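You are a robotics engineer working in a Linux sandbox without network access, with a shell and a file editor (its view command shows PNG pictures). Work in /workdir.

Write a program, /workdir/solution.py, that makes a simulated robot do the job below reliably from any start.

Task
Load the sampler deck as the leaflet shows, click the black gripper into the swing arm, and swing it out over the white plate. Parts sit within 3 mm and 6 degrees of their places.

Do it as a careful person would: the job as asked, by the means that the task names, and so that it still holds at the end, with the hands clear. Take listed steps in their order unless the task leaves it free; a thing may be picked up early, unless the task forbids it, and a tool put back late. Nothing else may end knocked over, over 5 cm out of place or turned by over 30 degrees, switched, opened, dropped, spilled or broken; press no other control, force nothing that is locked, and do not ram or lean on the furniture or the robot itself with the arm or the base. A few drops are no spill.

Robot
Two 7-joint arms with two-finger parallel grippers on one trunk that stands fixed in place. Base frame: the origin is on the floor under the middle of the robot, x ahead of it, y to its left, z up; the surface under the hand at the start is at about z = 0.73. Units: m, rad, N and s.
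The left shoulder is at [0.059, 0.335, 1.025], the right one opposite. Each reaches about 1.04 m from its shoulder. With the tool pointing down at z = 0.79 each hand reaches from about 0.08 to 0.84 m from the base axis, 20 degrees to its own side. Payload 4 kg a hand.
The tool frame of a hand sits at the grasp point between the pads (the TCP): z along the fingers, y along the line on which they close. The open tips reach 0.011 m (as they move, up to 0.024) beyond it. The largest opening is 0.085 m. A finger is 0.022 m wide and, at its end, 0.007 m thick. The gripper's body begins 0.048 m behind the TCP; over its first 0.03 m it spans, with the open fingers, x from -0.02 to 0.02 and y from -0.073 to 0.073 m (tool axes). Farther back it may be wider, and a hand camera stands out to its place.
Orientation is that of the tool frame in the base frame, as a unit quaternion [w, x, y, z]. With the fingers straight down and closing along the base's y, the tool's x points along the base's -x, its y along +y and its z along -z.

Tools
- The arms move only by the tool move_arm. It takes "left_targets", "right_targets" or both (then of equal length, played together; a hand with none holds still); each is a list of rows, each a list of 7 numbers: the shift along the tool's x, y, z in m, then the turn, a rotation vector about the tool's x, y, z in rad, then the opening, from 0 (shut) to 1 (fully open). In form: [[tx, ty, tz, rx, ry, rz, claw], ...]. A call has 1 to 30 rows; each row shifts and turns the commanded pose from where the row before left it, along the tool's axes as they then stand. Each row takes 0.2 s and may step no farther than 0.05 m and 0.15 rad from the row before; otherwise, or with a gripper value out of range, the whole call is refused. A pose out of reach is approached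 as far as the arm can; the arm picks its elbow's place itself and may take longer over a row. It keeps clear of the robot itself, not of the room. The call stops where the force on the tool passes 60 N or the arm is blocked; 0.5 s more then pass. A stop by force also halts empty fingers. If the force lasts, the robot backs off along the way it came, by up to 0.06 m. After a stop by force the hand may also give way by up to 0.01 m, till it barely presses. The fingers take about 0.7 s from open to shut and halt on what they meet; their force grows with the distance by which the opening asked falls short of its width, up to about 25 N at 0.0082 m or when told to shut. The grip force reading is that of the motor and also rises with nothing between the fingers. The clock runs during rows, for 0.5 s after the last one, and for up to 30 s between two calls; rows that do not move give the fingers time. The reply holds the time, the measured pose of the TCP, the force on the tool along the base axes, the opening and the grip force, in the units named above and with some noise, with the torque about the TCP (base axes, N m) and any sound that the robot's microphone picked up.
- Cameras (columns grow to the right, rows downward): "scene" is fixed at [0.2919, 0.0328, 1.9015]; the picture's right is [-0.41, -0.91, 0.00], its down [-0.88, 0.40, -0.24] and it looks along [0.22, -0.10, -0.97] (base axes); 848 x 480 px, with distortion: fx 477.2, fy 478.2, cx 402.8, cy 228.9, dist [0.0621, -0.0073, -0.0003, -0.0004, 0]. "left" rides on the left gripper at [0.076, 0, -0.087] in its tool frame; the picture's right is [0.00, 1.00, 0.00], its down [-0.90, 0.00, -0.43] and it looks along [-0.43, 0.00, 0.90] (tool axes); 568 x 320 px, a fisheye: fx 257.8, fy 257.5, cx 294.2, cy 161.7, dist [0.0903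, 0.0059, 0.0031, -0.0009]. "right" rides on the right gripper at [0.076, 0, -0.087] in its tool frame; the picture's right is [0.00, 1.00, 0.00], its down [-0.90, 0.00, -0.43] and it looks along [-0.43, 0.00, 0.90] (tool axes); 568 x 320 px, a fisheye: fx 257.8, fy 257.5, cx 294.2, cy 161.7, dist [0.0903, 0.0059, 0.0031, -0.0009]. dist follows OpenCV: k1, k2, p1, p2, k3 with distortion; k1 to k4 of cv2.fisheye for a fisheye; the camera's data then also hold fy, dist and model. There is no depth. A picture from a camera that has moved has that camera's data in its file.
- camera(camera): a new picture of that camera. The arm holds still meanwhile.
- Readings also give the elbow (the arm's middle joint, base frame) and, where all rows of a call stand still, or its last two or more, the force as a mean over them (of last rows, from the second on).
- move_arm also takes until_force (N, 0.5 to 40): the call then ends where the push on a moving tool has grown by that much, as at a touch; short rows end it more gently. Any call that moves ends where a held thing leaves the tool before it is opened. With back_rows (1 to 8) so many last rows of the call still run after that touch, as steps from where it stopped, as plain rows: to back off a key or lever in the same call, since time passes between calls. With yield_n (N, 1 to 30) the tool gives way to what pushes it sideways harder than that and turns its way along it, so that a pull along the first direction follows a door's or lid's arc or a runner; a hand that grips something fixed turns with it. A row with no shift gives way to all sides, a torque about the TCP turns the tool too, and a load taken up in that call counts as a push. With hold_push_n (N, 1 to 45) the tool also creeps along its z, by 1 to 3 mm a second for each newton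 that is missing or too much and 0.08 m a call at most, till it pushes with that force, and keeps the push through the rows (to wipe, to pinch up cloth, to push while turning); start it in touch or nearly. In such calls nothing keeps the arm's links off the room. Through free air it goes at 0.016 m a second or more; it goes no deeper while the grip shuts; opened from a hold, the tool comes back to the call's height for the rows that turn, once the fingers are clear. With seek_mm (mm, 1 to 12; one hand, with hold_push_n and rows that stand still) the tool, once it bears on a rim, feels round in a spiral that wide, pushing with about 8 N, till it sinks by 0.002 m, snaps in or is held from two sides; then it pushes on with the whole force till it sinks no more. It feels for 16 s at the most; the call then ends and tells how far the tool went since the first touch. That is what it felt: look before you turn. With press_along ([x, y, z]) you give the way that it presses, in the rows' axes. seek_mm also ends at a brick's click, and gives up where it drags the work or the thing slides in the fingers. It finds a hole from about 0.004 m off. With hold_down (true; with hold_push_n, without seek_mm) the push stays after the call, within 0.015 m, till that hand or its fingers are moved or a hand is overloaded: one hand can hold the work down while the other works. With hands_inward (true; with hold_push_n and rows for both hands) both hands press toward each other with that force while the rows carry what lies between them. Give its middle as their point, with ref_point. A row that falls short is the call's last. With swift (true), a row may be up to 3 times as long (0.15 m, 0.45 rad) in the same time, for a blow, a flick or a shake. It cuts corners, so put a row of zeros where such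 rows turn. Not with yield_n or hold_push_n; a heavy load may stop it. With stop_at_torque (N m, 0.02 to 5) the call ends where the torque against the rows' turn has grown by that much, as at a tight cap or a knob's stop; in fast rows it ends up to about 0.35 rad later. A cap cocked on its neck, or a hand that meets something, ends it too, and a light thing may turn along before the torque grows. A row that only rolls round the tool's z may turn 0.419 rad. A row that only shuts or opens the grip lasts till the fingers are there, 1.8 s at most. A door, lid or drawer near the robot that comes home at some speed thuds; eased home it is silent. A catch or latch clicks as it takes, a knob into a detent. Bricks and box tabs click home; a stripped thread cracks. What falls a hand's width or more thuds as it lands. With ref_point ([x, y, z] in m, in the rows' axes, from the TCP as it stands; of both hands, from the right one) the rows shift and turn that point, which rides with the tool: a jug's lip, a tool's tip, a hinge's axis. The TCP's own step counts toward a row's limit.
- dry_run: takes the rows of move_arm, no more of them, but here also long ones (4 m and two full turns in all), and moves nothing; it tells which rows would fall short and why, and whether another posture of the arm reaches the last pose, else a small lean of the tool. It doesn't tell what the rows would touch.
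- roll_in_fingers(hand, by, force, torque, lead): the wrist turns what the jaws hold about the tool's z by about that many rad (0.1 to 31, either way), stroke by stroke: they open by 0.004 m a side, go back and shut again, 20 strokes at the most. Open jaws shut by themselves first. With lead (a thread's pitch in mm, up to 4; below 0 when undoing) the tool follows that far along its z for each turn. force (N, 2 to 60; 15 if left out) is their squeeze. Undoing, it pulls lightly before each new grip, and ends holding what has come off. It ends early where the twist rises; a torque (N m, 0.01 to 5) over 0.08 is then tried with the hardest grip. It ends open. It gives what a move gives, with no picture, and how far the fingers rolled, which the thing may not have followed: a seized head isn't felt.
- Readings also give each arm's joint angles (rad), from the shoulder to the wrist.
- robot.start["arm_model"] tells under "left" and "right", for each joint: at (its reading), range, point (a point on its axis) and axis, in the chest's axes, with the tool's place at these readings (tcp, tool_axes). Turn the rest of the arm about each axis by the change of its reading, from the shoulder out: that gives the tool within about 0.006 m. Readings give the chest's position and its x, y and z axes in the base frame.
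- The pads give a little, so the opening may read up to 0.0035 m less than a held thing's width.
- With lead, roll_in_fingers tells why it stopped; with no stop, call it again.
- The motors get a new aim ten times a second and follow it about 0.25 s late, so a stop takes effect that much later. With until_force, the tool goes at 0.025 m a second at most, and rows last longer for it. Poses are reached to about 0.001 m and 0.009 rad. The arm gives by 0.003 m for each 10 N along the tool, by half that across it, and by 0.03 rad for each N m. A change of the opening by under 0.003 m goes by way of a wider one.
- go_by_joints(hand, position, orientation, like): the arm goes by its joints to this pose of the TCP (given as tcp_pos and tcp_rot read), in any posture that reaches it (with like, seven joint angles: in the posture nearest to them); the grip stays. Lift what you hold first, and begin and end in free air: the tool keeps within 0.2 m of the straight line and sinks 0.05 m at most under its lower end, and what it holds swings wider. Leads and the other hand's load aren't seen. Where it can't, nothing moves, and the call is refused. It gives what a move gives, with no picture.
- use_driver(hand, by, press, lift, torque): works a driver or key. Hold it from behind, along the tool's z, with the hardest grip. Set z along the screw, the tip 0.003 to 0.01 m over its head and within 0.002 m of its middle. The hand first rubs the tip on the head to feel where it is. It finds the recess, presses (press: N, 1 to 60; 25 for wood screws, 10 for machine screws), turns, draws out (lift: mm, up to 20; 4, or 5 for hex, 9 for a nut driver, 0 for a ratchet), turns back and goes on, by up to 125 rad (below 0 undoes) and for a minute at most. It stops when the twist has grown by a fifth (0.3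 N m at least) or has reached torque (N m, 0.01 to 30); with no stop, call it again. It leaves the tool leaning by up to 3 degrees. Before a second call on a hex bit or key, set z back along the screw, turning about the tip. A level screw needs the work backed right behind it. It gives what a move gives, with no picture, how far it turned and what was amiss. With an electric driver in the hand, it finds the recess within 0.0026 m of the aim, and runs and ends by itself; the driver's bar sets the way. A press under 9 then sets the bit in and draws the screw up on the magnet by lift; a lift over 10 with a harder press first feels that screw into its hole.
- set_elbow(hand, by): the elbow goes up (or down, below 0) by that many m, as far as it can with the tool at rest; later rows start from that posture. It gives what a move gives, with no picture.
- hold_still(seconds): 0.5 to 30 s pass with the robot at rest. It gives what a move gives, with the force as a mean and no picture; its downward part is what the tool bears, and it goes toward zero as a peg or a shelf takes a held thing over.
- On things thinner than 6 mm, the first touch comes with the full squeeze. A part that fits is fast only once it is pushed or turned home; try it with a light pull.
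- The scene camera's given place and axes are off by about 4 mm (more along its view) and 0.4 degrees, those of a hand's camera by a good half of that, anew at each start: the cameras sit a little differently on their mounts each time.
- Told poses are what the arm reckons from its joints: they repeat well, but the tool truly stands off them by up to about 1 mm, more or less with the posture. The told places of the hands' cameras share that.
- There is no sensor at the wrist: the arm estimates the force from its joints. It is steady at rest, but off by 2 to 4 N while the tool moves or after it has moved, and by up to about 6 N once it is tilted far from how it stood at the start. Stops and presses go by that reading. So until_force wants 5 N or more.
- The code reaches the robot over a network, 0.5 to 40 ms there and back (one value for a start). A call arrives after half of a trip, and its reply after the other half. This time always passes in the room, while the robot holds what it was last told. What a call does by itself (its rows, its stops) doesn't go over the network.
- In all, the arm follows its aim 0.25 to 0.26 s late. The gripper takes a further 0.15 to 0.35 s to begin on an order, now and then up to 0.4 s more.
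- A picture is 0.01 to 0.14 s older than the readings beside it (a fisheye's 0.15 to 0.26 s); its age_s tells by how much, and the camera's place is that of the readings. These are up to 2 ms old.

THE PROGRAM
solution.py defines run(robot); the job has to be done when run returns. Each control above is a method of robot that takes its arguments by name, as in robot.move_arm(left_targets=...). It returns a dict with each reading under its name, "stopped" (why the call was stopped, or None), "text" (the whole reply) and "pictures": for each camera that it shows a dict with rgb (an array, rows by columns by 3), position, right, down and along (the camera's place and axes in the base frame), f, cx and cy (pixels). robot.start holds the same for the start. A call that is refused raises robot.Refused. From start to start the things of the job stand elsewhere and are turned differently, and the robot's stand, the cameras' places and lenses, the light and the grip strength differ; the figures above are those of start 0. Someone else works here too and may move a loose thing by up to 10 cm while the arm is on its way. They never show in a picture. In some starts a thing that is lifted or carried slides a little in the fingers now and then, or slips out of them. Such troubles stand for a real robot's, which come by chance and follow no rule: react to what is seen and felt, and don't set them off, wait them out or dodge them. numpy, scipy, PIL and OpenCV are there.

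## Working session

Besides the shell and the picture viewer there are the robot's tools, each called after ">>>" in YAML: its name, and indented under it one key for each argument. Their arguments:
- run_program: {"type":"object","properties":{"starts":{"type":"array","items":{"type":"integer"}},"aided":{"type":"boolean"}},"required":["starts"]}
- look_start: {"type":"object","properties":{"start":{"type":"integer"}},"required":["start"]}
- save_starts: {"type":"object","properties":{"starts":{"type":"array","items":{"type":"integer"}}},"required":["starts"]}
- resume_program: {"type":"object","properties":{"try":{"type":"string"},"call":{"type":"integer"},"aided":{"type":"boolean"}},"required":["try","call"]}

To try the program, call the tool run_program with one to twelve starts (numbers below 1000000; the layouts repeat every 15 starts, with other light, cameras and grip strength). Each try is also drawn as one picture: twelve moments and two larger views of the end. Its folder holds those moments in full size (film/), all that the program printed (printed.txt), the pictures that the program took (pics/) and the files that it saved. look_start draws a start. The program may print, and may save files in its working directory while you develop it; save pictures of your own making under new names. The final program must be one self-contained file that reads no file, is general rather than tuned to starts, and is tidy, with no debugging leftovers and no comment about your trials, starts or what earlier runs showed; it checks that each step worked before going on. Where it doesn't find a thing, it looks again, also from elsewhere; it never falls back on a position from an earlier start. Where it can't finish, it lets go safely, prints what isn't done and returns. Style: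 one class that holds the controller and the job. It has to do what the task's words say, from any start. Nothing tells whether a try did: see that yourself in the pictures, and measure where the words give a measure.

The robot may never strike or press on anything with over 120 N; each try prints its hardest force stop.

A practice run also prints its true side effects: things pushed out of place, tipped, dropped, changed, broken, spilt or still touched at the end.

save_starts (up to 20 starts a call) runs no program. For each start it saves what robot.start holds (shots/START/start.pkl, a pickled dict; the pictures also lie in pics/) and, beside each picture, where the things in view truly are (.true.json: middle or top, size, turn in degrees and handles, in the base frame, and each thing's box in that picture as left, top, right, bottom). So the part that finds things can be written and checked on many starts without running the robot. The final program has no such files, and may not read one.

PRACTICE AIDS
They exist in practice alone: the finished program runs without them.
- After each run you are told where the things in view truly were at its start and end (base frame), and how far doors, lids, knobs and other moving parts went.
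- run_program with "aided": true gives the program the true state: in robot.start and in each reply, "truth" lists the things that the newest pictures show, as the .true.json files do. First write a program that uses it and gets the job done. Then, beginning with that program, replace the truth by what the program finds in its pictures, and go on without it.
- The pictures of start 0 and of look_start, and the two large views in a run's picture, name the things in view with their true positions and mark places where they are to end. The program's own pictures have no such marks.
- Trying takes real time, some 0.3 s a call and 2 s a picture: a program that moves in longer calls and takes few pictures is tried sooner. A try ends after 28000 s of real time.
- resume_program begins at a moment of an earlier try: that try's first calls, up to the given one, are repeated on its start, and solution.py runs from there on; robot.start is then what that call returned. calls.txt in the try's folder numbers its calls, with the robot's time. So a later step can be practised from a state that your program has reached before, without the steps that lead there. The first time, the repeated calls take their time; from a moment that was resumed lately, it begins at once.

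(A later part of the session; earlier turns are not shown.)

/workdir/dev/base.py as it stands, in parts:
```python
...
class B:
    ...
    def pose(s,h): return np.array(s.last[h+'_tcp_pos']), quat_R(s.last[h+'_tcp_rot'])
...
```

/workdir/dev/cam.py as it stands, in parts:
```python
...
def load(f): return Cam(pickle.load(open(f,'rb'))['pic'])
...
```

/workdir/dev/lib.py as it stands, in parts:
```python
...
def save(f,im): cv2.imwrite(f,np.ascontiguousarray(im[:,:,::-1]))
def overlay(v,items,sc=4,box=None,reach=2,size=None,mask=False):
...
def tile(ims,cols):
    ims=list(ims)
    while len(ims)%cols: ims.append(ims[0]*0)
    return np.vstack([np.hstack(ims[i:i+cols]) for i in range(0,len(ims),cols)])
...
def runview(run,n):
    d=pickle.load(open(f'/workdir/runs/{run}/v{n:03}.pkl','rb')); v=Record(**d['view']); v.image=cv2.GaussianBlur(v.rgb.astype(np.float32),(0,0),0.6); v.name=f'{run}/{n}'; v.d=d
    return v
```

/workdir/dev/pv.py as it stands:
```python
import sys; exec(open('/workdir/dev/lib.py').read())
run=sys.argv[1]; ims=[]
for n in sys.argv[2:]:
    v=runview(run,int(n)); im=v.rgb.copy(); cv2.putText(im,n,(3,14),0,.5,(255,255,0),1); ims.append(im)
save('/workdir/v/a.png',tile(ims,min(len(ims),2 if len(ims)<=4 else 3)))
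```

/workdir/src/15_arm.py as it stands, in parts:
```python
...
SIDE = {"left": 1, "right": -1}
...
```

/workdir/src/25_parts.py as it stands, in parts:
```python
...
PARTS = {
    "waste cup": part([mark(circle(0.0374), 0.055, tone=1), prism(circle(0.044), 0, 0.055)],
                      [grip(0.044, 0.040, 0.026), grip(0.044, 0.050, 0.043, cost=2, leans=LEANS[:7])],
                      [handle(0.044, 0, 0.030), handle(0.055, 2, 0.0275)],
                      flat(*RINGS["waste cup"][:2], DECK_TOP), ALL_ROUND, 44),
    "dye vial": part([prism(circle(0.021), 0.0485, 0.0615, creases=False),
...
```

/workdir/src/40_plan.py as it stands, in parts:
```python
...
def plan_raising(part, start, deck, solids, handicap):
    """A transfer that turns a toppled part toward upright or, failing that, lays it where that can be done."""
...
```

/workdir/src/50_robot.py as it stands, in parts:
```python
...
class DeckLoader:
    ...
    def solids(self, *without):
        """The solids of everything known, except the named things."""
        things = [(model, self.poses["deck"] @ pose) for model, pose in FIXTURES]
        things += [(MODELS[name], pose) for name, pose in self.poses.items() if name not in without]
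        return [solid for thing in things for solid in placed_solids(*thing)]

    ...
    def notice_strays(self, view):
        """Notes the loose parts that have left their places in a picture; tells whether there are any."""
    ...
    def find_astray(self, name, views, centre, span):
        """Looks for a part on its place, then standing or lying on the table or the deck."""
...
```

```bash
cd /workdir && python - <<'E'
import re
for l in open('runs/026_start49/joints.txt').readlines()[:75]:
    n,k=l.split()[:2]; a=re.findall(r'\[[^\]]*\]',l)
    if k!='camera': print(n,k[:4],*a[:3])
E
grep -n "out of reach" runs/026_start49/log.txt | cut -c1-330 | head -8; grep -l "set_elbow" runs/02[16]*/calls.txt; grep -c "set_elbow" runs/02[16]*/calls.txt
```

```text
1 move [0.5495, 0.1291, 0.9186] [2.731, -0.698, 2.114, 1.731, 0.597, 0.791, 0.773] [0.3099, 0.4219, 1.351]
2 move [0.5495, 0.1291, 0.9186] [2.731, -0.698, 2.114, 1.731, 0.597, 0.791, 0.773] [0.3099, 0.4219, 1.351]
5 move [0.5502, 0.1364, 0.9188] [3.061, -0.915, 1.946, 1.501, 1.122, 1.508, -2.812] [0.3899, 0.3429, 1.286]
8 move [0.5194, 0.3516, 0.986] [2.337, -1.079, 1.354, 1.562, 1.066, 1.765, -0.862] [0.322, 0.5879, 1.2289]
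11 move [0.6168, 0.3531, 1.001] [2.327, -1.086, 1.337, 1.599, 1.342, 1.546, -0.867] [0.321, 0.5919, 1.2259]
14 move [0.7159, 0.353, 0.9896] [2.36, -1.173, 1.408, 1.595, 1.637, 1.314, -0.901] [0.3409, 0.5941, 1.193]
17 move [0.7177, 0.1332, 0.9895] [2.861, -1.119, 1.552, 1.442, 1.691, 1.415, -1.206] [0.4241, 0.423, 1.2141]
20 move [0.6177, 0.1328, 1.0006] [2.847, -1.061, 1.45, 1.456, 1.403, 1.609, -1.199] [0.4118, 0.4261, 1.236]
23 move [0.5201, 0.1322, 0.9862] [2.854, -1.054, 1.47, 1.412, 1.063, 1.735, -1.194] [0.4111, 0.422, 1.2379]
26 set_ [0.5202, 0.1321, 0.9866] [3.002, -0.628, 2.265, 1.407, 0.476, 1.33, -0.754] [0.303, 0.3481, 1.368]
27 move [0.4104, 0.5594, 1.0014] [1.765, -0.497, 2.009, 1.663, 0.466, 1.286, 0.155] [0.112, 0.519, 1.397]
28 move [0.4103, 0.5595, 1.0014] [1.763, -0.497, 2.009, 1.663, 0.466, 1.286, 0.157] [0.112, 0.519, 1.397]
30 move [0.4103, 0.5595, 1.0015] [1.763, -0.497, 2.009, 1.665, 0.466, 1.286, 0.157] [0.112, 0.519, 1.397]
31 move [0.4103, 0.5595, 1.0015] [1.763, -0.497, 2.009, 1.663, 0.466, 1.286, 0.155] [0.112, 0.519, 1.397]
32 move [0.4103, 0.5595, 1.0015] [1.763, -0.497, 2.009, 1.663, 0.466, 1.286, 0.157] [0.112, 0.519, 1.397]
34 move [0.4103, 0.5595, 1.0015] [1.763, -0.497, 2.009, 1.663, 0.466, 1.286, 0.157] [0.112, 0.519, 1.397]
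35 move [0.4104, 0.5594, 1.0014] [1.763, -0.497, 2.009, 1.663, 0.466, 1.286, 0.155] [0.112, 0.519, 1.397]
37 move [0.4103, 0.5595, 1.0015] [1.763, -0.497, 2.009, 1.663, 0.466, 1.286, 0.155] [0.1111, 0.5189, 1.3971]
38 move [0.4103, 0.5595, 1.0015] [1.763, -0.497, 2.009, 1.663, 0.466, 1.286, 0.155] [0.112, 0.519, 1.3971]
39 move [0.4103, 0.5595, 1.0014] [1.763, -0.497, 2.009, 1.663, 0.466, 1.286, 0.155] [0.112, 0.519, 1.3971]
40 move [0.4103, 0.5595, 1.0015] [1.763, -0.497, 2.009, 1.663, 0.466, 1.286, 0.155] [0.112, 0.519, 1.3971]
42 move [0.4104, 0.5595, 1.0014] [1.763, -0.497, 2.009, 1.663, 0.466, 1.286, 0.155] [0.112, 0.519, 1.3971]
44 move [0.4104, 0.5594, 1.0014] [1.763, -0.497, 2.009, 1.663, 0.466, 1.286, 0.155] [0.112, 0.519, 1.3971]
45 move [0.4104, 0.5594, 1.0014] [1.763, -0.497, 2.007, 1.663, 0.468, 1.286, 0.155] [0.112, 0.519, 1.3971]
46 move [0.4104, 0.5595, 1.0014] [1.763, -0.497, 2.007, 1.663, 0.468, 1.286, 0.155] [0.112, 0.519, 1.3971]
48 move [0.4105, 0.5594, 1.0014] [1.763, -0.497, 2.007, 1.663, 0.468, 1.286, 0.155] [0.112, 0.519, 1.3971]
49 move [0.4104, 0.5594, 1.0013] [1.763, -0.497, 2.007, 1.663, 0.468, 1.286, 0.155] [0.112, 0.5199, 1.3971]
51 move [0.4105, 0.5594, 1.0014] [1.763, -0.497, 2.007, 1.663, 0.468, 1.286, 0.155] [0.1121, 0.5191, 1.397]
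52 move [0.4104, 0.5594, 1.0014] [1.763, -0.497, 2.007, 1.663, 0.468, 1.286, 0.155] [0.112, 0.52, 1.3971]
53 move [0.4105, 0.5594, 1.0014] [1.763, -0.497, 2.007, 1.663, 0.468, 1.286, 0.155] [0.112, 0.52, 1.3971]
54 move [0.4104, 0.5594, 1.0014] [1.763, -0.497, 2.007, 1.663, 0.468, 1.286, 0.155] [0.112, 0.52, 1.3971]
56 move [0.4104, 0.5594, 1.0014] [1.763, -0.497, 2.007, 1.663, 0.468, 1.286, 0.155] [0.112, 0.52, 1.3971]
57 set_ [0.4107, 0.5593, 1.0009] [2.166, -0.325, 2.684, 1.655, 0.152, 1.199, 0.485] [0.1481, 0.4291, 1.424]
58 move [0.4391, 0.0541, 0.8301] [3.058, -1.016, 1.906, 1.758, 1.045, 1.192, 1.422] [0.414, 0.346, 1.252]
60 move [0.4393, 0.053, 0.8166] [3.063, -1.049, 1.908, 1.766, 1.084, 1.187, 1.398] [0.422, 0.345, 1.2399]
61 move [0.4398, 0.0525, 0.7607] [3.063, -1.196, 1.904, 1.801, 1.257, 1.176, 1.307] [0.449, 0.3471, 1.1839]
62 move [0.4398, 0.0525, 0.7608] [3.063, -1.196, 1.904, 1.801, 1.257, 1.176, 1.307] [0.449, 0.3471, 1.1839]
63 move [0.4398, 0.0525, 0.7608] [3.063, -1.196, 1.904, 1.801, 1.257, 1.176, 1.307] [0.449, 0.3471, 1.1839]
64 move [0.4398, 0.053, 0.831] [3.032, -1.094, 1.796, 1.761, 1.127, 1.283, 1.374] [0.4301, 0.3578, 1.2228]
65 set_ [0.4399, 0.0529, 0.8312] [3.06, -0.998, 1.925, 1.759, 1.028, 1.168, 1.445] [0.4098, 0.345, 1.2579]
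66 move [0.435, 0.0333, 0.8959] [3.06, -1.042, 1.644, 1.723, 1.127, 1.426, 0.531] [0.4202, 0.3482, 1.2419]
68 set_ [0.4352, 0.0333, 0.896] [3.06, -1.028, 1.662, 1.723, 1.115, 1.41, 0.541] [0.4169, 0.3468, 1.2483]
69 move [0.4929, 0.0526, 0.9142] [3.056, -0.916, 1.902, 1.497, 0.878, 1.353, -1.218] [0.39, 0.3439, 1.2859]
71 set_ [0.4929, 0.0526, 0.9142] [3.056, -0.916, 1.902, 1.497, 0.878, 1.353, -1.218] [0.39, 0.3439, 1.2859]
72 move [0.4294, 0.101, 0.9153] [2.997, -0.543, 2.105, 1.925, 0.754, 0.934, -2.395] [0.2721, 0.3458, 1.388]
74 set_ [0.4295, 0.1009, 0.9155] [3.054, -0.497, 2.211, 1.922, 0.681, 0.892, -2.323] [0.2569, 0.332, 1.3969]
75 move [0.4089, 0.5589, 1.0006] [1.672, -0.82, 1.52, 1.674, 0.815, 1.534, -0.208] [0.1018, 0.631, 1.3162]
76 move [0.4085, 0.5596, 1.0005] [1.674, -0.817, 1.524, 1.676, 0.819, 1.534, -0.213] [0.103, 0.6301, 1.3169]
78 move [0.4086, 0.5596, 1.0004] [1.674, -0.817, 1.524, 1.676, 0.819, 1.534, -0.213] [0.103, 0.6301, 1.3169]
79 move [0.4085, 0.5596, 1.0004] [1.674, -0.817, 1.525, 1.676, 0.819, 1.534, -0.213] [0.103, 0.6301, 1.3169]
80 move [0.4085, 0.5596, 1.0004] [1.674, -0.817, 1.525, 1.676, 0.819, 1.534, -0.213] [0.103, 0.6301, 1.3169]
82 move [0.4086, 0.5596, 1.0004] [1.674, -0.817, 1.525, 1.676, 0.819, 1.534, -0.213] [0.103, 0.6301, 1.3169]
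83 move [0.4085, 0.5598, 1.0004] [1.674, -0.817, 1.525, 1.676, 0.819, 1.534, -0.213] [0.102, 0.63, 1.3171]
85 move [0.4086, 0.5596, 1.0004] [1.674, -0.817, 1.525, 1.676, 0.819, 1.534, -0.213] [0.103, 0.63, 1.317]
86 move [0.4086, 0.5596, 1.0004] [1.674, -0.817, 1.525, 1.676, 0.819, 1.534, -0.213] [0.103, 0.63, 1.317]
87 move [0.4085, 0.5596, 1.0004] [1.674, -0.817, 1.525, 1.676, 0.819, 1.534, -0.213] [0.103, 0.63, 1.317]
88 move [0.4085, 0.5596, 1.0005] [1.674, -0.817, 1.525, 1.676, 0.819, 1.534, -0.213] [0.103, 0.63, 1.317]
90 move [0.4085, 0.5595, 1.0005] [1.674, -0.817, 1.525, 1.676, 0.819, 1.534, -0.213] [0.103, 0.63, 1.317]
91 set_ [0.4087, 0.5595, 1.0008] [2.03, -0.347, 2.492, 1.665, 0.223, 1.204, 0.408] [0.137, 0.4469, 1.422]
92 move [0.7568, 0.1738, 0.8534] [2.939, -1.223, 2.192, 0.721, 0.565, 1.297, 1.107] [0.449, 0.394, 1.1732]
94 move [0.7572, 0.1691, 0.8395] [2.948, -1.234, 2.225, 0.731, 0.545, 1.265, 1.112] [0.451, 0.3909, 1.1691]
95 move [0.7601, 0.151, 0.7874] [2.974, -1.307, 2.231, 0.744, 0.579, 1.185, 1.096] [0.4621, 0.382, 1.1391]
96 move [0.7604, 0.1506, 0.7887] [2.974, -1.307, 2.231, 0.74, 0.579, 1.187, 1.096] [0.462, 0.3821, 1.14]
98 move [0.7605, 0.1508, 0.8072] [2.978, -1.286, 2.218, 0.724, 0.578, 1.222, 1.093] [0.4602, 0.3809, 1.1481]
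99 move [0.6168, 0.0273, 0.9077] [3.061, -1.155, 1.66, 1.396, 1.422, 1.424, -1.091] [0.442, 0.3479, 1.2]
100 move [0.6168, 0.0276, 0.9151] [3.06, -1.155, 1.637, 1.388, 1.426, 1.447, -1.084] [0.4419, 0.3488, 1.2]
101 move [0.4012, -0.0051, 0.8075] [3.004, -1.564, 1.382, 1.709, 1.293, 1.506, 0.77] [0.4781, 0.3772, 1.034]
103 move [0.4008, -0.004, 0.8042] [3.002, -1.566, 1.389, 1.719, 1.302, 1.499, 0.759] [0.478, 0.3783, 1.033]
104 move [0.4009, -0.0043, 0.7928] [2.997, -1.585, 1.405, 1.723, 1.316, 1.484, 0.768] [0.4781, 0.3798, 1.0249]
105 move [0.4008, -0.0044, 0.7927] [3.002, -1.578, 1.41, 1.724, 1.319, 1.484, 0.761] [0.4779, 0.378, 1.0281]
106 move [0.4008, -0.0041, 0.7928] [3.0, -1.578, 1.41, 1.724, 1.318, 1.484, 0.761] [0.478, 0.3789, 1.028]
107 move [0.4162, 0.0127, 0.8536] [2.976, -1.475, 1.342, 1.66, 1.203, 1.562, 0.808] [0.4739, 0.3891, 1.071]
108 move [0.4161, 0.0127, 0.8536] [2.976, -1.475, 1.342, 1.66, 1.203, 1.562, 0.808] [0.4739, 0.3891, 1.071]
109 move [0.4332, 0.0282, 0.9198] [2.962, -1.381, 1.26, 1.553, 1.107, 1.672, 0.864] [0.467, 0.394, 1.111]
110 set_ [0.4327, 0.0286, 0.9196] [3.058, -0.747, 2.239, 1.553, 0.255, 1.122, 1.557] [0.342, 0.3381, 1.3368]
15:[26 30s]     set_elbow ['left hand out of reach, approached as far as the arm can: row 1']
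35:[65 134s]     set_elbow ['left hand out of reach, approached as far as the arm can: row 1']
36:[66 135s]     move_arm ['left hand out of reach, approached as far as the arm can: row 9 (row 9: joint 1 at its end (1 is at the shoulder); short by 0.005 m and 0.105 rad)']
37:[68 137s]     set_elbow ['left hand out of reach, approached as far as the arm can: row 1']
38:[71 143s]     set_elbow ['left hand out of reach, approached as far as the arm can: row 1']
41:[74 147s]     set_elbow ['left hand out of reach, approached as far as the arm can: row 1']
53:[99 192s]     move_arm ['left hand out of reach, approached as far as the arm can: row 14 (row 14: joint 1 at its end (1 is at the shoulder); short by 0.021 m and 0.122 rad)']
58:[110 216s]     set_elbow ['left hand out of reach, approached as far as the arm can: row 1']
runs/021_start40/calls.txt
runs/021_start41/calls.txt
runs/021_start46/calls.txt
runs/021_start47/calls.txt
runs/021_start48/calls.txt
runs/026_start49/calls.txt
runs/026_start50/calls.txt
runs/026_start52/calls.txt
runs/026_start53/calls.txt
runs/026_start55/calls.txt
runs/026_start56/calls.txt
runs/026_start57/calls.txt
runs/026_start58/calls.txt
runs/026_start59/calls.txt
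runs/026_start60/calls.txt
runs/021_start40/calls.txt:3
runs/021_start41/calls.txt:5
runs/021_start45/calls.txt:0
runs/021_start46/calls.txt:1
runs/021_start47/calls.txt:4
runs/021_start48/calls.txt:2
runs/026_start49/calls.txt:19
runs/026_start50/calls.txt:3
runs/026_start51/calls.txt:0
runs/026_start52/calls.txt:2
runs/026_start53/calls.txt:2
runs/026_start54/calls.txt:0
runs/026_start55/calls.txt:3
runs/026_start56/calls.txt:4
runs/026_start57/calls.txt:3
runs/026_start58/calls.txt:1
runs/026_start59/calls.txt:2
runs/026_start60/calls.txt:1
```

```bash
cd /workdir; python - <<'E'
import pickle,glob
f=sorted(glob.glob('/workdir/shots/*/start.pkl'))[0]
s=pickle.load(open(f,'rb'))
for j in s['arm_model']['left']['joints'] if 'joints' in s['arm_model']['left'] else s['arm_model']['left']: print(j)
print(s['arm_model']['left'].keys() if hasattr(s['arm_model']['left'],'keys') else '')
E
```

```text
at
range
point
axis
slides
tcp
tool_axes
dict_keys(['at', 'range', 'point', 'axis', 'slides', 'tcp', 'tool_axes'])
```

>>> save_starts:
  starts: [49,50,51,52,53,54,55,56,57,58,59,60,34,19,64,79,40,41,42,43]

```text
shots/49: start.pkl, pics/000_scene.true.json, pics/000_right.true.json, pics/000_left.true.json
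shots/50: start.pkl, pics/000_scene.true.json, pics/000_right.true.json, pics/000_left.true.json
shots/51: start.pkl, pics/000_scene.true.json, pics/000_right.true.json, pics/000_left.true.json
shots/52: start.pkl, pics/000_scene.true.json, pics/000_right.true.json, pics/000_left.true.json
shots/53: start.pkl, pics/000_scene.true.json, pics/000_right.true.json, pics/000_left.true.json
shots/54: start.pkl, pics/000_scene.true.json, pics/000_right.true.json, pics/000_left.true.json
shots/55: start.pkl, pics/000_scene.true.json, pics/000_right.true.json, pics/000_left.true.json
shots/56: start.pkl, pics/000_scene.true.json, pics/000_right.true.json, pics/000_left.true.json
shots/57: start.pkl, pics/000_scene.true.json, pics/000_right.true.json, pics/000_left.true.json
shots/58: start.pkl, pics/000_scene.true.json, pics/000_right.true.json, pics/000_left.true.json
shots/59: start.pkl, pics/000_scene.true.json, pics/000_right.true.json, pics/000_left.true.json
shots/60: start.pkl, pics/000_scene.true.json, pics/000_right.true.json, pics/000_left.true.json
shots/34: start.pkl, pics/000_scene.true.json, pics/000_right.true.json, pics/000_left.true.json
shots/19: start.pkl, pics/000_scene.true.json, pics/000_right.true.json, pics/000_left.true.json
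shots/64: start.pkl, pics/000_scene.true.json, pics/000_right.true.json, pics/000_left.true.json
shots/79: start.pkl, pics/000_scene.true.json, pics/000_right.true.json, pics/000_left.true.json
shots/40: start.pkl, pics/000_scene.true.json, pics/000_right.true.json, pics/000_left.true.json
shots/41: start.pkl, pics/000_scene.true.json, pics/000_right.true.json, pics/000_left.true.json
shots/42: start.pkl, pics/000_scene.true.json, pics/000_right.true.json, pics/000_left.true.json
shots/43: start.pkl, pics/000_scene.true.json, pics/000_right.true.json, pics/000_left.true.json
```

```bash
cd /workdir && python - <<'E'
import pickle,glob,numpy as np
for f in sorted(glob.glob('/workdir/shots/*/start.pkl'),key=lambda f:int(f.split('/')[-2])):
    s=pickle.load(open(f,'rb'))
    print(f.split('/')[-2],*(x for h in ('left','right') for x in (np.round(s[h+'_tcp_pos'],2),np.round(s[h+'_joint angles'],1))))
print(s['arm_model']['left']['range'])
E
```

```text
0 [0.48 0.25 1.07] [-0.1  0.3 -0.4  1.4  0.1  1.4  2.8] [ 0.5  -0.22  1.05] [-0.3  0.5 -1.   1.4  0.4  1.4  2.5]
1 [0.46 0.28 1.04] [-0.7  0.6 -1.3  1.6  0.6  1.5  2.5] [ 0.45 -0.09  1.05] [ 0.3  0.4 -0.4  1.4  0.2  1.4  2.4]
2 [0.43 0.17 1.1 ] [ 0.   0.3 -0.6  1.4  0.1  1.5  2.6] [ 0.4  -0.23  1.12] [-0.7  0.4 -1.5  1.5  0.4  1.6  2.4]
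3 [0.5  0.2  1.05] [-0.2  0.5 -0.8  1.4  0.4  1.4  2.6] [ 0.51 -0.19  1.05] [-0.2  0.5 -0.8  1.3  0.4  1.4  2.5]
4 [0.49 0.23 1.05] [-0.3  0.4 -0.8  1.4  0.3  1.4  2.6] [ 0.44 -0.14  1.04] [ 0.   0.4 -0.7  1.5  0.2  1.4  2.5]
5 [0.52 0.3  1.03] [-0.6  0.6 -1.2  1.4  0.6  1.5  2.6] [ 0.37 -0.04  1.1 ] [ 0.7  0.3 -0.   1.4  0.   1.5  2.4]
6 [0.41 0.21 1.12] [-0.2  0.2 -0.7  1.5  0.1  1.5  2.7] [ 0.43 -0.15  1.06] [-0.1  0.3 -0.7  1.5  0.2  1.4  2.5]
7 [0.5  0.22 1.01] [-0.3  0.5 -0.9  1.5  0.4  1.3  2.6] [ 0.43 -0.15  1.06] [-0.1  0.3 -0.7  1.5  0.2  1.4  2.5]
8 [0.42 0.18 1.07] [ 0.   0.2 -0.4  1.5  0.1  1.4  2.6] [ 0.52 -0.16  1.01] [-0.1  0.6 -0.7  1.4  0.4  1.4  2.5]
9 [0.47 0.27 1.04] [-0.2  0.3 -0.5  1.5  0.2  1.3  2.8] [ 0.45 -0.11  1.08] [ 0.2  0.4 -0.5  1.3  0.2  1.5  2.5]
10 [0.44 0.13 1.05] [ 0.   0.4 -0.7  1.5  0.2  1.4  2.4] [ 0.48 -0.26  1.05] [-0.6  0.5 -1.2  1.5  0.5  1.5  2.5]
11 [0.45 0.09 1.08] [ 0.3  0.4 -0.4  1.3  0.1  1.5  2.5] [ 0.38 -0.25  1.11] [ 2.1 -0.5  1.4  1.6  0.5  1.6  2.4]
12 [0.43 0.17 1.11] [-0.   0.3 -0.6  1.4  0.1  1.5  2.6] [ 0.46 -0.29  1.06] [-0.8  0.6 -1.4  1.5  0.6  1.5  2.5]
13 [0.4  0.23 1.1 ] [ 0.   0.1 -0.3  1.6  0.   1.5  2.8] [ 0.45 -0.11  1.11] [ 0.2  0.4 -0.5  1.3  0.2  1.6  2.5]
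14 [0.52 0.16 1.04] [ 0.   0.5 -0.6  1.3  0.3  1.4  2.6] [ 0.5  -0.22  1.06] [-0.4  0.5 -1.1  1.4  0.5  1.5  2.5]
19 [0.47 0.27 1.01] [-0.6  0.7 -1.4  1.6  0.6  1.4  2.4] [ 0.45 -0.1   1.12] [ 0.3  0.4 -0.4  1.2  0.1  1.6  2.5]
34 [0.46 0.29 1.04] [-0.7  0.6 -1.4  1.6  0.6  1.4  2.5] [ 0.45 -0.1   1.1 ] [ 0.3  0.4 -0.4  1.3  0.1  1.5  2.5]
40 [0.44 0.14 1.04] [ 0.   0.4 -0.6  1.5  0.2  1.4  2.5] [ 0.4  -0.23  1.11] [-0.8  0.3 -1.4  1.5  0.3  1.5  2.5]
41 [0.45 0.09 1.03] [ 0.2  0.4 -0.5  1.4  0.2  1.4  2.4] [ 0.45 -0.3   1.03] [-0.8  0.7 -1.5  1.6  0.7  1.5  2.4]
42 [0.43 0.17 1.09] [-0.1  0.3 -0.7  1.5  0.2  1.5  2.6] [ 0.45 -0.3   1.08] [-0.8  0.6 -1.5  1.5  0.6  1.6  2.5]
43 [0.49 0.23 1.05] [-0.2  0.4 -0.7  1.4  0.3  1.4  2.7] [ 0.44 -0.15  1.1 ] [ 0.   0.3 -0.6  1.4  0.2  1.5  2.5]
49 [0.47 0.28 1.05] [ 2.4 -0.7  1.5  1.6  0.7  1.6  2.3] [ 0.52 -0.17  1.01] [-0.1  0.5 -0.7  1.4  0.4  1.4  2.5]
50 [0.45 0.3  1.03] [-0.4  0.3 -0.6  1.6  0.2  1.3  2.9] [ 0.45 -0.09  1.06] [ 0.3  0.4 -0.3  1.4  0.1  1.4  2.5]
51 [0.43 0.15 1.07] [-0.2  0.4 -0.9  1.5  0.3  1.4  2.4] [ 0.43 -0.16  1.06] [-0.1  0.3 -0.8  1.5  0.2  1.4  2.5]
52 [0.49 0.23 1.02] [-0.3  0.5 -0.8  1.5  0.3  1.3  2.6] [ 0.43 -0.15  1.05] [-0.   0.3 -0.7  1.5  0.2  1.4  2.5]
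53 [0.42 0.19 1.12] [-0.   0.2 -0.5  1.4  0.1  1.5  2.7] [ 0.42 -0.19  1.07] [-0.4  0.3 -1.   1.6  0.3  1.4  2.5]
54 [0.48 0.26 1.07] [-0.4  0.4 -0.8  1.4  0.3  1.5  2.7] [ 0.45 -0.1   1.1 ] [ 0.3  0.4 -0.4  1.3  0.2  1.5  2.5]
55 [0.45 0.1  1.09] [ 0.3  0.4 -0.4  1.3  0.1  1.5  2.5] [ 0.48 -0.25  1.07] [-0.5  0.5 -1.2  1.4  0.5  1.5  2.5]
56 [0.45 0.11 1.08] [ 0.2  0.4 -0.5  1.4  0.2  1.5  2.5] [ 0.4  -0.23  1.1 ] [-0.7  0.3 -1.3  1.6  0.3  1.5  2.5]
57 [0.44 0.12 1.07] [ 0.1  0.4 -0.6  1.4  0.2  1.5  2.5] [ 0.47 -0.27  1.04] [-0.6  0.6 -1.3  1.5  0.5  1.4  2.5]
58 [0.52 0.35 1.01] [ 0.5  0.5  0.9  1.5 -0.4  1.3 -2.8] [ 0.5  -0.21  1.03] [-0.4  0.6 -1.1  1.4  0.5  1.4  2.4]
59 [0.44 0.14 1.1 ] [ 0.1  0.3 -0.6  1.4  0.2  1.5  2.5] [ 0.42 -0.18  1.11] [-0.2  0.2 -0.7  1.4  0.2  1.5  2.6]
60 [0.44 0.13 1.04] [ 0.1  0.3 -0.6  1.5  0.2  1.3  2.5] [ 0.42 -0.2   1.08] [-0.4  0.3 -1.1  1.6  0.3  1.4  2.5]
64 [0.48 0.26 1.05] [-0.2  0.3 -0.5  1.5  0.1  1.4  2.8] [ 0.44 -0.14  1.07] [-0.1  0.3 -0.8  1.4  0.2  1.4  2.5]
79 [0.48 0.25 1.08] [-0.4  0.4 -0.9  1.4  0.3  1.5  2.6] [ 0.52 -0.17  1.03] [-0.1  0.5 -0.7  1.3  0.3  1.4  2.5]
[[-3.05433, 3.05433], [-2.19911, 2.19911], [-3.05433, 3.05433], [0.03491, 2.53073], [-3.05433, 3.05433], [-2.04204, 2.04204], [-3.05433, 3.05433]]
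```

```bash
cd /workdir && awk '/===== plate cover/,/===== black/' runs/026_start50/log.txt | grep -v "inspect [^p]" | cut -c1-170 | head -50;  awk '/===== plate cover/,/===== black/' runs/026_start57/log.txt | grep -v "inspect [^p]" | cut -c1-170 | head -24; grep -h -A8 "===== plate cover" runs/02[16]*/log.txt | grep -E "=====|seat" | cut -c1-130
```

```text
[196 381s] ===== plate cover right w 0.059 turn 0 final lean -0 cost 3.6 [75.0, 75.0]
[198 386s] take  v65 [-1.1, -0.5, 0.0] [0.0, 0.0, 0.2] agr 0.64 m 0.62 n121 TRUE-est [1, 0, 0] tilt 0
[201 392s] grip F[-0.7, -0.8, -0.8] op0.0593 g29.9
[202 392s] held  v66 [1.6, -0.1, 0.0] [0.0, 0.0, -0.1] agr 0.42 m 0.41 n101 TRUE-est [-1, 0, 0] tilt 0
[206 401s] held  v67 [-0.1, 0.2, -0.0] [0.0, 0.0, 0.0] agr 0.56 m 0.55 n101 TRUE-est [0, 0, 0] tilt 0
[206 401s] align [-0.4, 0.2, -0.4, 5.4, 2.5, -0.4] reg [-0.2, 0.0, 0.4] [-0.2, 0.1, -0.0]
[209 405s] seat [0.3, 0.5, 9.0, 2.6, 3.4, -3.6] F[-0.2, 0.4, -1.7] op0.0593 g29.2
[211 406s] held  v68 [-0.1, -0.0, -0.0] [0.0, 0.0, 0.0] agr 0.45 m 0.44 n101 TRUE-est [0, 0, 0] tilt 1
[211 406s] note above seat 0.00935826619497615
[214 409s] held  v69 [-0.1, -0.1, 0.1] [0.0, 0.0, 0.0] agr 0.56 m 0.55 n101 TRUE-est [0, 0, 1] tilt 0
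[214 409s] align [0.1, 0.4, -0.3, -1.1, -1.7, 4.2] reg [0.0, 0.1, 0.6] [-0.2, 0.2, -0.0]
[217 414s] seat [0.8, 0.6, 9.0, -0.9, -0.3, 1.8] F[-4.7, -0.2, 1.6] op0.0593 g29.8
[219 415s] held  v70 [0.1, 0.2, 0.2] [0.0, 0.0, -0.0] agr 0.50 m 0.49 n101 TRUE-est [0, -1, 1] tilt 0
[219 415s] note above seat 0.009401919773051715
[222 418s] held  v71 [-0.3, -0.3, -0.1] [0.0, 0.0, 0.1] agr 0.55 m 0.53 n101 TRUE-est [0, 0, 0] tilt 0
[222 418s] align [0.6, -0.2, -1.0, -1.6, 6.2, -0.7] reg [-0.2, 0.1, 0.6] [-0.2, 0.2, 0.0]
[225 422s] seat [0.5, 0.2, 9.0, 1.6, 1.8, -3.3] F[-2.5, -0.2, -0.8] op0.0593 g29.0
[227 424s] held  v72 [0.2, 0.3, 0.0] [0.0, -0.0, -0.0] agr 0.51 m 0.50 n101 TRUE-est [0, 0, 1] tilt 0
[227 424s] note above seat 0.009549399915310564
[230 426s] held  v73 [-0.1, 0.1, 0.2] [0.0, 0.0, 0.0] agr 0.57 m 0.56 n101 TRUE-est [0, 0, 0] tilt 1
[230 426s] align [0.2, -0.4, -0.7, -1.2, 8.1, 0.5] reg [-0.1, 0.0, 0.7] [-0.2, 0.2, 0.0]
[233 431s] seat [0.3, 0.2, 8.9, -0.8, -0.1, -0.5] F[-1.2, 0.3, 1.8] op0.0593 g29.4
[235 432s] held  v74 [-0.0, -0.3, 0.0] [0.0, 0.0, -0.0] agr 0.46 m 0.45 n101 TRUE-est [0, 0, 0] tilt 0
[235 432s] note above seat 0.009188442661411167
[238 435s] held  v75 [-0.0, 0.0, 0.1] [0.0, 0.0, 0.0] agr 0.59 m 0.57 n101 TRUE-est [1, 0, 0] tilt 0
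[238 435s] align [-0.8, -0.6, -0.6, 0.8, -1.9, -0.2] reg [-0.1, 0.1, 0.6] [-0.2, 0.2, 0.0]
[241 439s] seat [-0.4, 0.0, 0.4, -0.8, -0.1, -1.8] F[-2.7, 1.8, 5.5] op0.0593 g29.7
[244 444s] inspect plate cov v76 [-0.0, -0.9, -0.1] [0.0, -1.0, -0.1] agr 0.78 m 0.55 n120 TRUE-est [0, -1, 0] tilt 0
[252 462s] inspect purple tu v79 [0.4, 0.0, -0.9] [-0.3, -0.1, 0.0] agr 0.77 m 0.77 n140 TRUE-est [-1, -1, 0] tilt 0
[252 462s] inspect plate cov v79 [-0.1, -1.2, -0.1] [-2.1, 0.6, -0.1] agr 0.72 m 0.51 n355 TRUE-est [0, -1, 0] tilt 0
[252 462s] ===== black gripper right w 0.034 turn 0 final lean -10 cost 0.8 [50.0, 50.0]
[186 354s] ===== plate cover right w 0.059 turn 0 final lean 10 cost 4.7 [75.0, 75.0]
[190 364s] take  v61 [-0.2, -0.2, 0.0] [0.0, 0.0, 0.1] agr 0.58 m 0.56 n117 TRUE-est [0, 1, 0] tilt 0
[193 371s] grip F[0.1, -1.7, 2.0] op0.0592 g33.2
[194 371s] held  v62 [0.0, 0.3, -1.1] [-0.1, -0.6, -0.0] agr 0.59 m 0.58 n100 TRUE-est [0, -1, 0] tilt 0
[197 375s] held  v63 [0.1, -0.1, 0.0] [-0.0, -0.0, -0.0] agr 0.61 m 0.59 n100 TRUE-est [1, 0, 0] tilt 0
[197 375s] align [0.4, -0.3, -0.5, 1.1, 7.9, 5.5] reg [-0.0, 0.6, 1.2] [-0.2, 0.2, -0.1]
[200 379s] seat [0.3, -0.1, 9.1, 1.0, -2.0, -1.3] F[-1.1, -0.4, 2.2] op0.0592 g33.9
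[202 381s] held  v64 [0.1, -0.0, -0.2] [-0.0, -0.0, 0.0] agr 0.57 m 0.55 n100 TRUE-est [1, 0, 0] tilt 0
[202 381s] note above seat 0.00964653010870864
[205 383s] held  v65 [-0.1, -0.1, -0.1] [-0.0, -0.0, 0.0] agr 0.55 m 0.54 n100 TRUE-est [0, 0, 1] tilt 0
[205 383s] align [0.4, -0.2, -1.1, 2.3, -1.5, 0.3] reg [-0.1, 0.8, 1.0] [-0.3, 0.2, -0.1]
[208 387s] seat [0.4, 0.6, 9.1, -2.3, -4.7, -2.2] F[-0.7, -1.7, 2.0] op0.0592 g33.9
[210 389s] held  v66 [1.2, 0.1, 0.2] [-0.0, -2.5, 0.0] agr 0.66 m 0.64 n100 TRUE-est [0, 0, 0] tilt 1
[210 389s] note above seat 0.010880272820432024
[211 390s] note plate cover SETBACK it jams
[214 396s] held  v67 [-0.0, 0.0, -0.3] [0.0, 0.0, -0.0] agr 0.49 m 0.42 n100 TRUE-est [1, 0, 0] tilt 2
[214 396s] align [1.5, -0.7, 0.3, -2.2, -3.9, -6.1] reg [0.1, 0.7, 0.3] [0.1, 0.0, 0.1]
[216 400s] seat [-0.1, 0.7, 1.7, 1.4, -5.6, -2.4] F[-0.5, -1.6, 7.1] op0.0592 g34.3
[227 422s] astray plate cover m 0.44 [493.8, 140.1, 730.0] up 1.00 TRUE-est [0, 0, 0] tilt 0
[227 422s] ===== plate cover right w 0.059 turn 0 final lean -0 cost 3.6 [75.0, 75.0]
[230 430s] take  v71 [-0.1, -0.4, 0.0] [0.0, 0.0, -0.2] agr 0.64 m 0.62 n117 TRUE-est [0, 0, 0] tilt 0
[233 437s] grip F[2.0, -1.7, 5.9] op0.0 g20.6
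[233 437s] note plate cover SETBACK the grip has the wrong width
[242 456s] astray plate cover m 0.54 [408.0, 174.0, 730.0] up 1.00 TRUE-est [0, 0, 0] tilt 0
[186 346s] ===== plate cover right w 0.032 turn 90 final lean 30 cost 4.8 [48.0, 48.0]
[197 367s] seat [0.7, -0.0, 1.0, -3.1, 2.8, 0.1] F[3.3, -2.1, 5.6] op0.0319 g33.9
[192 379s] ===== plate cover right w 0.008 turn 0 final lean 10 cost 4.0 [24.0, 24.0]
[203 397s] seat [0.9, -0.0, 1.2, 2.7, -1.5, 5.0] F[-2.7, 0.0, 3.9] op0.0079 g21.7
[185 350s] ===== plate cover right w 0.032 turn 90 final lean -10 cost 3.9 [48.0, 48.0]
[196 371s] seat [0.6, -0.2, 1.0, 1.0, 1.2, 5.0] F[0.3, -0.5, 5.0] op0.0319 g44.2
[188 364s] ===== plate cover right w 0.059 turn 0 final lean -0 cost 3.5 [75.0, 75.0]
[199 383s] seat [0.3, 0.6, 1.8, -4.4, -0.8, 3.0] F[-3.2, 3.8, 5.8] op0.0592 g39.8
[185 358s] ===== plate cover right w 0.032 turn 90 final lean -0 cost 3.7 [48.0, 48.0]
[197 380s] seat [-0.6, 0.2, 1.2, 0.8, -1.0, 1.0] F[-3.3, -2.4, 4.9] op0.032 g21.7
[199 396s] ===== plate cover right w 0.059 turn 0 final lean 10 cost 3.9 [75.0, 75.0]
[212 418s] seat [0.7, 0.1, 2.4, 1.1, 0.3, -0.8] F[1.9, 0.5, 7.0] op0.0591 g39.0
[290 574s] ===== plate cover right w 0.059 turn 0 final lean -0 cost 3.5 [75.0, 75.0]
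[306 603s] ===== plate cover left w 0.032 turn 90 final lean 30 cost 4.9 [48.0, 48.0]
[319 635s] ===== plate cover right w 0.032 turn 90 final lean 10 cost 5.9 [48.0, 48.0]
[330 656s] seat [0.1, -0.2, 1.4, -0.6, 4.6, 3.5] F[-1.2, 0.7, 5.5] op0.0319 g38.9
[196 381s] ===== plate cover right w 0.059 turn 0 final lean -0 cost 3.6 [75.0, 75.0]
[209 405s] seat [0.3, 0.5, 9.0, 2.6, 3.4, -3.6] F[-0.2, 0.4, -1.7] op0.0593 g29.2
[211 406s] note above seat 0.00935826619497615
[215 412s] ===== plate cover right w 0.032 turn 90 final lean 10 cost 3.8 [48.0, 48.0]
[227 435s] seat [0.8, -0.1, 1.7, 1.7, 2.4, 1.7] F[-2.5, 0.8, -1.3] op0.032 g38.5
[182 352s] ===== plate cover right w 0.059 turn 0 final lean 10 cost 4.0 [75.0, 75.0]
[195 376s] seat [0.1, -0.2, 1.6, 1.2, -8.1, -2.5] F[-2.2, 1.4, 7.1] op0.0592 g24.7
[185 361s] ===== plate cover right w 0.032 turn 90 final lean 10 cost 3.9 [48.0, 48.0]
[196 382s] seat [0.4, 0.1, 1.3, -1.5, 2.2, -1.8] F[-0.4, 0.2, 4.8] op0.032 g30.0
[189 355s] ===== plate cover right w 0.032 turn 90 final lean 38 cost 4.9 [48.0, 48.0]
[200 377s] seat [-0.6, 0.2, 1.1, -3.1, 2.9, -3.7] F[0.5, 2.6, 2.1] op0.032 g38.0
[192 379s] ===== plate cover right w 0.059 turn 0 final lean -0 cost 3.9 [75.0, 75.0]
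[203 397s] seat [-0.6, 0.5, 1.0, -3.6, 6.0, -6.6] F[-0.1, 0.3, 2.3] op0.0593 g42.0
[186 354s] ===== plate cover right w 0.059 turn 0 final lean 10 cost 4.7 [75.0, 75.0]
[200 379s] seat [0.3, -0.1, 9.1, 1.0, -2.0, -1.3] F[-1.1, -0.4, 2.2] op0.0592 g33.9
[202 381s] note above seat 0.00964653010870864
[227 422s] ===== plate cover right w 0.059 turn 0 final lean -0 cost 3.6 [75.0, 75.0]
[242 456s] ===== plate cover right w 0.059 turn 0 final lean -0 cost 3.7 [75.0, 75.0]
[254 481s] seat [0.7, 0.3, 1.0, 3.1, -0.2, -0.3] F[-0.4, -1.8, 4.4] op0.0592 g33.5
[185 352s] ===== plate cover right w 0.059 turn 0 final lean -0 cost 3.7 [75.0, 75.0]
[198 379s] seat [-0.1, 0.3, 0.5, 2.8, -2.2, -5.8] F[-1.7, -0.4, 4.9] op0.0592 g37.1
[187 368s] ===== plate cover right w 0.032 turn 90 final lean 10 cost 3.8 [48.0, 48.0]
[198 388s] seat [1.1, 0.1, 1.7, 3.0, -3.9, -3.4] F[0.0, -0.7, 5.3] op0.0321 g27.0
[184 362s] ===== plate cover right w 0.032 turn 90 final lean -10 cost 3.9 [48.0, 48.0]
[196 384s] seat [0.4, 0.2, 2.0, 7.7, -1.1, 3.9] F[-1.1, 1.8, 5.9] op0.0319 g42.7
```

```bash
cd /workdir && python dev/pv.py 026_start54 23 24 25 22; grep -E "^4[3-7] " runs/026_start54/joints.txt | cut -c1-400 | awk '{print $1,$2,$16,$17,$18}'
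```

```text
43 move_arm [0.7482, -0.2857, 0.7998]
44 move_arm [0.6448, 0.1712, 0.8612]
45 move_arm [0.6446, 0.1707, 0.86]
46 move_arm [0.6191, 0.1605, 0.91]
47 move_arm [0.4127, -0.5604, 0.9999]
```

View /workdir/v/a.png

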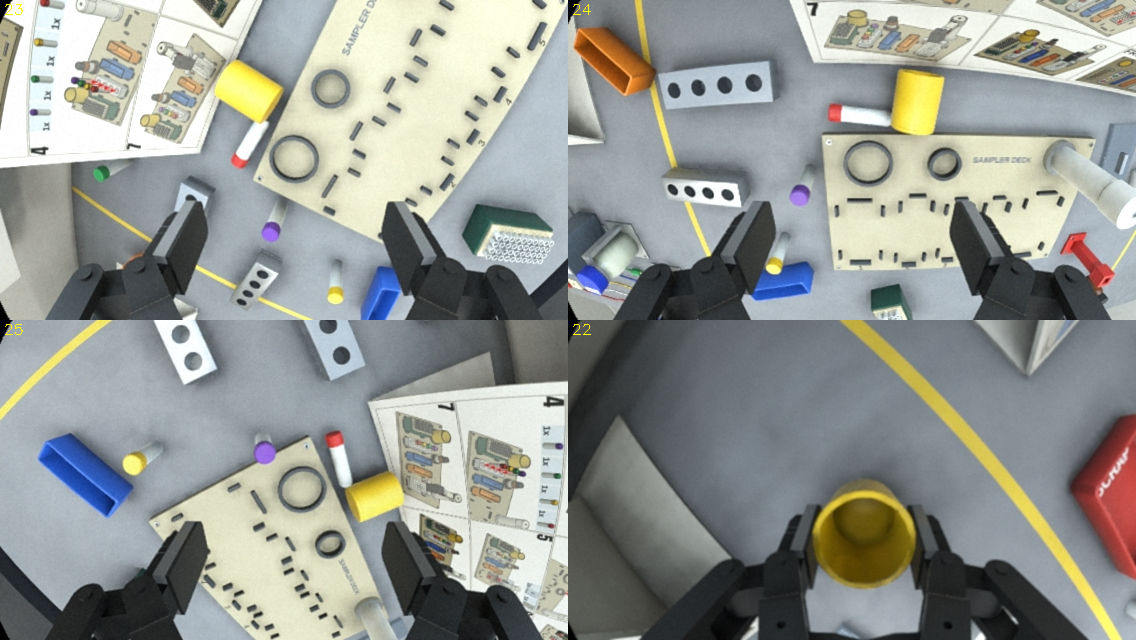

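```bash
cd /workdir && cat > dev/t25.py <<'E'
import sys; exec(open('/workdir/dev/lib.py').read())
run='026_start54'; V=[runview(run,n) for n in (23,24,25)]
class D(DeckLoader):
    def __init__(s): s.poses=dict(V[0].d['poses']); s.seated=[]; s.strays=[]; s.doubts={n:0 for n in PARTS}; s.handicap={h:0 for h in SIDE}
    def log(s,k,n,*a): print(k,n,*[('m %.2f'%x.merit,np.round(x.pose[:3,3],3),np.round(x.pose[:3,2],2)) if hasattr(x,'merit') else x for x in a])
d=D()
t=time.time()
for v in V: d.notice_strays(v)
print(d.strays,time.time()-t)
for n in d.strays: d.poses.pop(n)
d.find_astray('waste cup',V,np.array([.645,.171]),(.17,.17)); print(time.time()-t)
d.find_astray('red tube',V,np.array([.696,.14]),(.17,.17)); print(time.time()-t)
for n in ('waste cup','red tube'):
    if n in d.poses:
        p=plan_raising(PARTS[n],d.poses[n],d.poses['deck'],d.solids(n),d.handicap); print(n,p.hand,getattr(p,'cost',0),p.hand and np.round(p.leave.pose[:3,2:],2).T,time.time()-t)
p=plan_raising(PARTS['waste cup'],d.poses['waste cup'],d.poses['deck'],d.solids('waste cup','red tube'),d.handicap); print(p.hand,getattr(p,'cost',0))
pickle.dump(d.poses,open('/tmp/p54.pkl','wb'))
save('/workdir/v/a.png',tile([overlay(v,[(PARTS[n].model,d.poses[n]) for n in ('waste cup','red tube') if n in d.poses],size=450) for v in V],3))
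E
python dev/t25.py
```

```text
note red tube STRAY
['red tube'] 0.3829686641693115
astray waste cup ('m 0.55', array([0.69 , 0.122, 0.752]), array([ 0.99, -0.11,  0.  ]))
1.3088569641113281
astray red tube ('m 0.57', array([0.695, 0.141, 0.739]), array([0.13, 0.99, 0.  ]))
2.160501480102539
waste cup left 1.988874713220205 [[ 0.   -1.    0.  ]
 [ 0.34  0.28  0.75]] 7.378322601318359
red tube None 0 None 8.339817762374878
left 1.763660737922988
```

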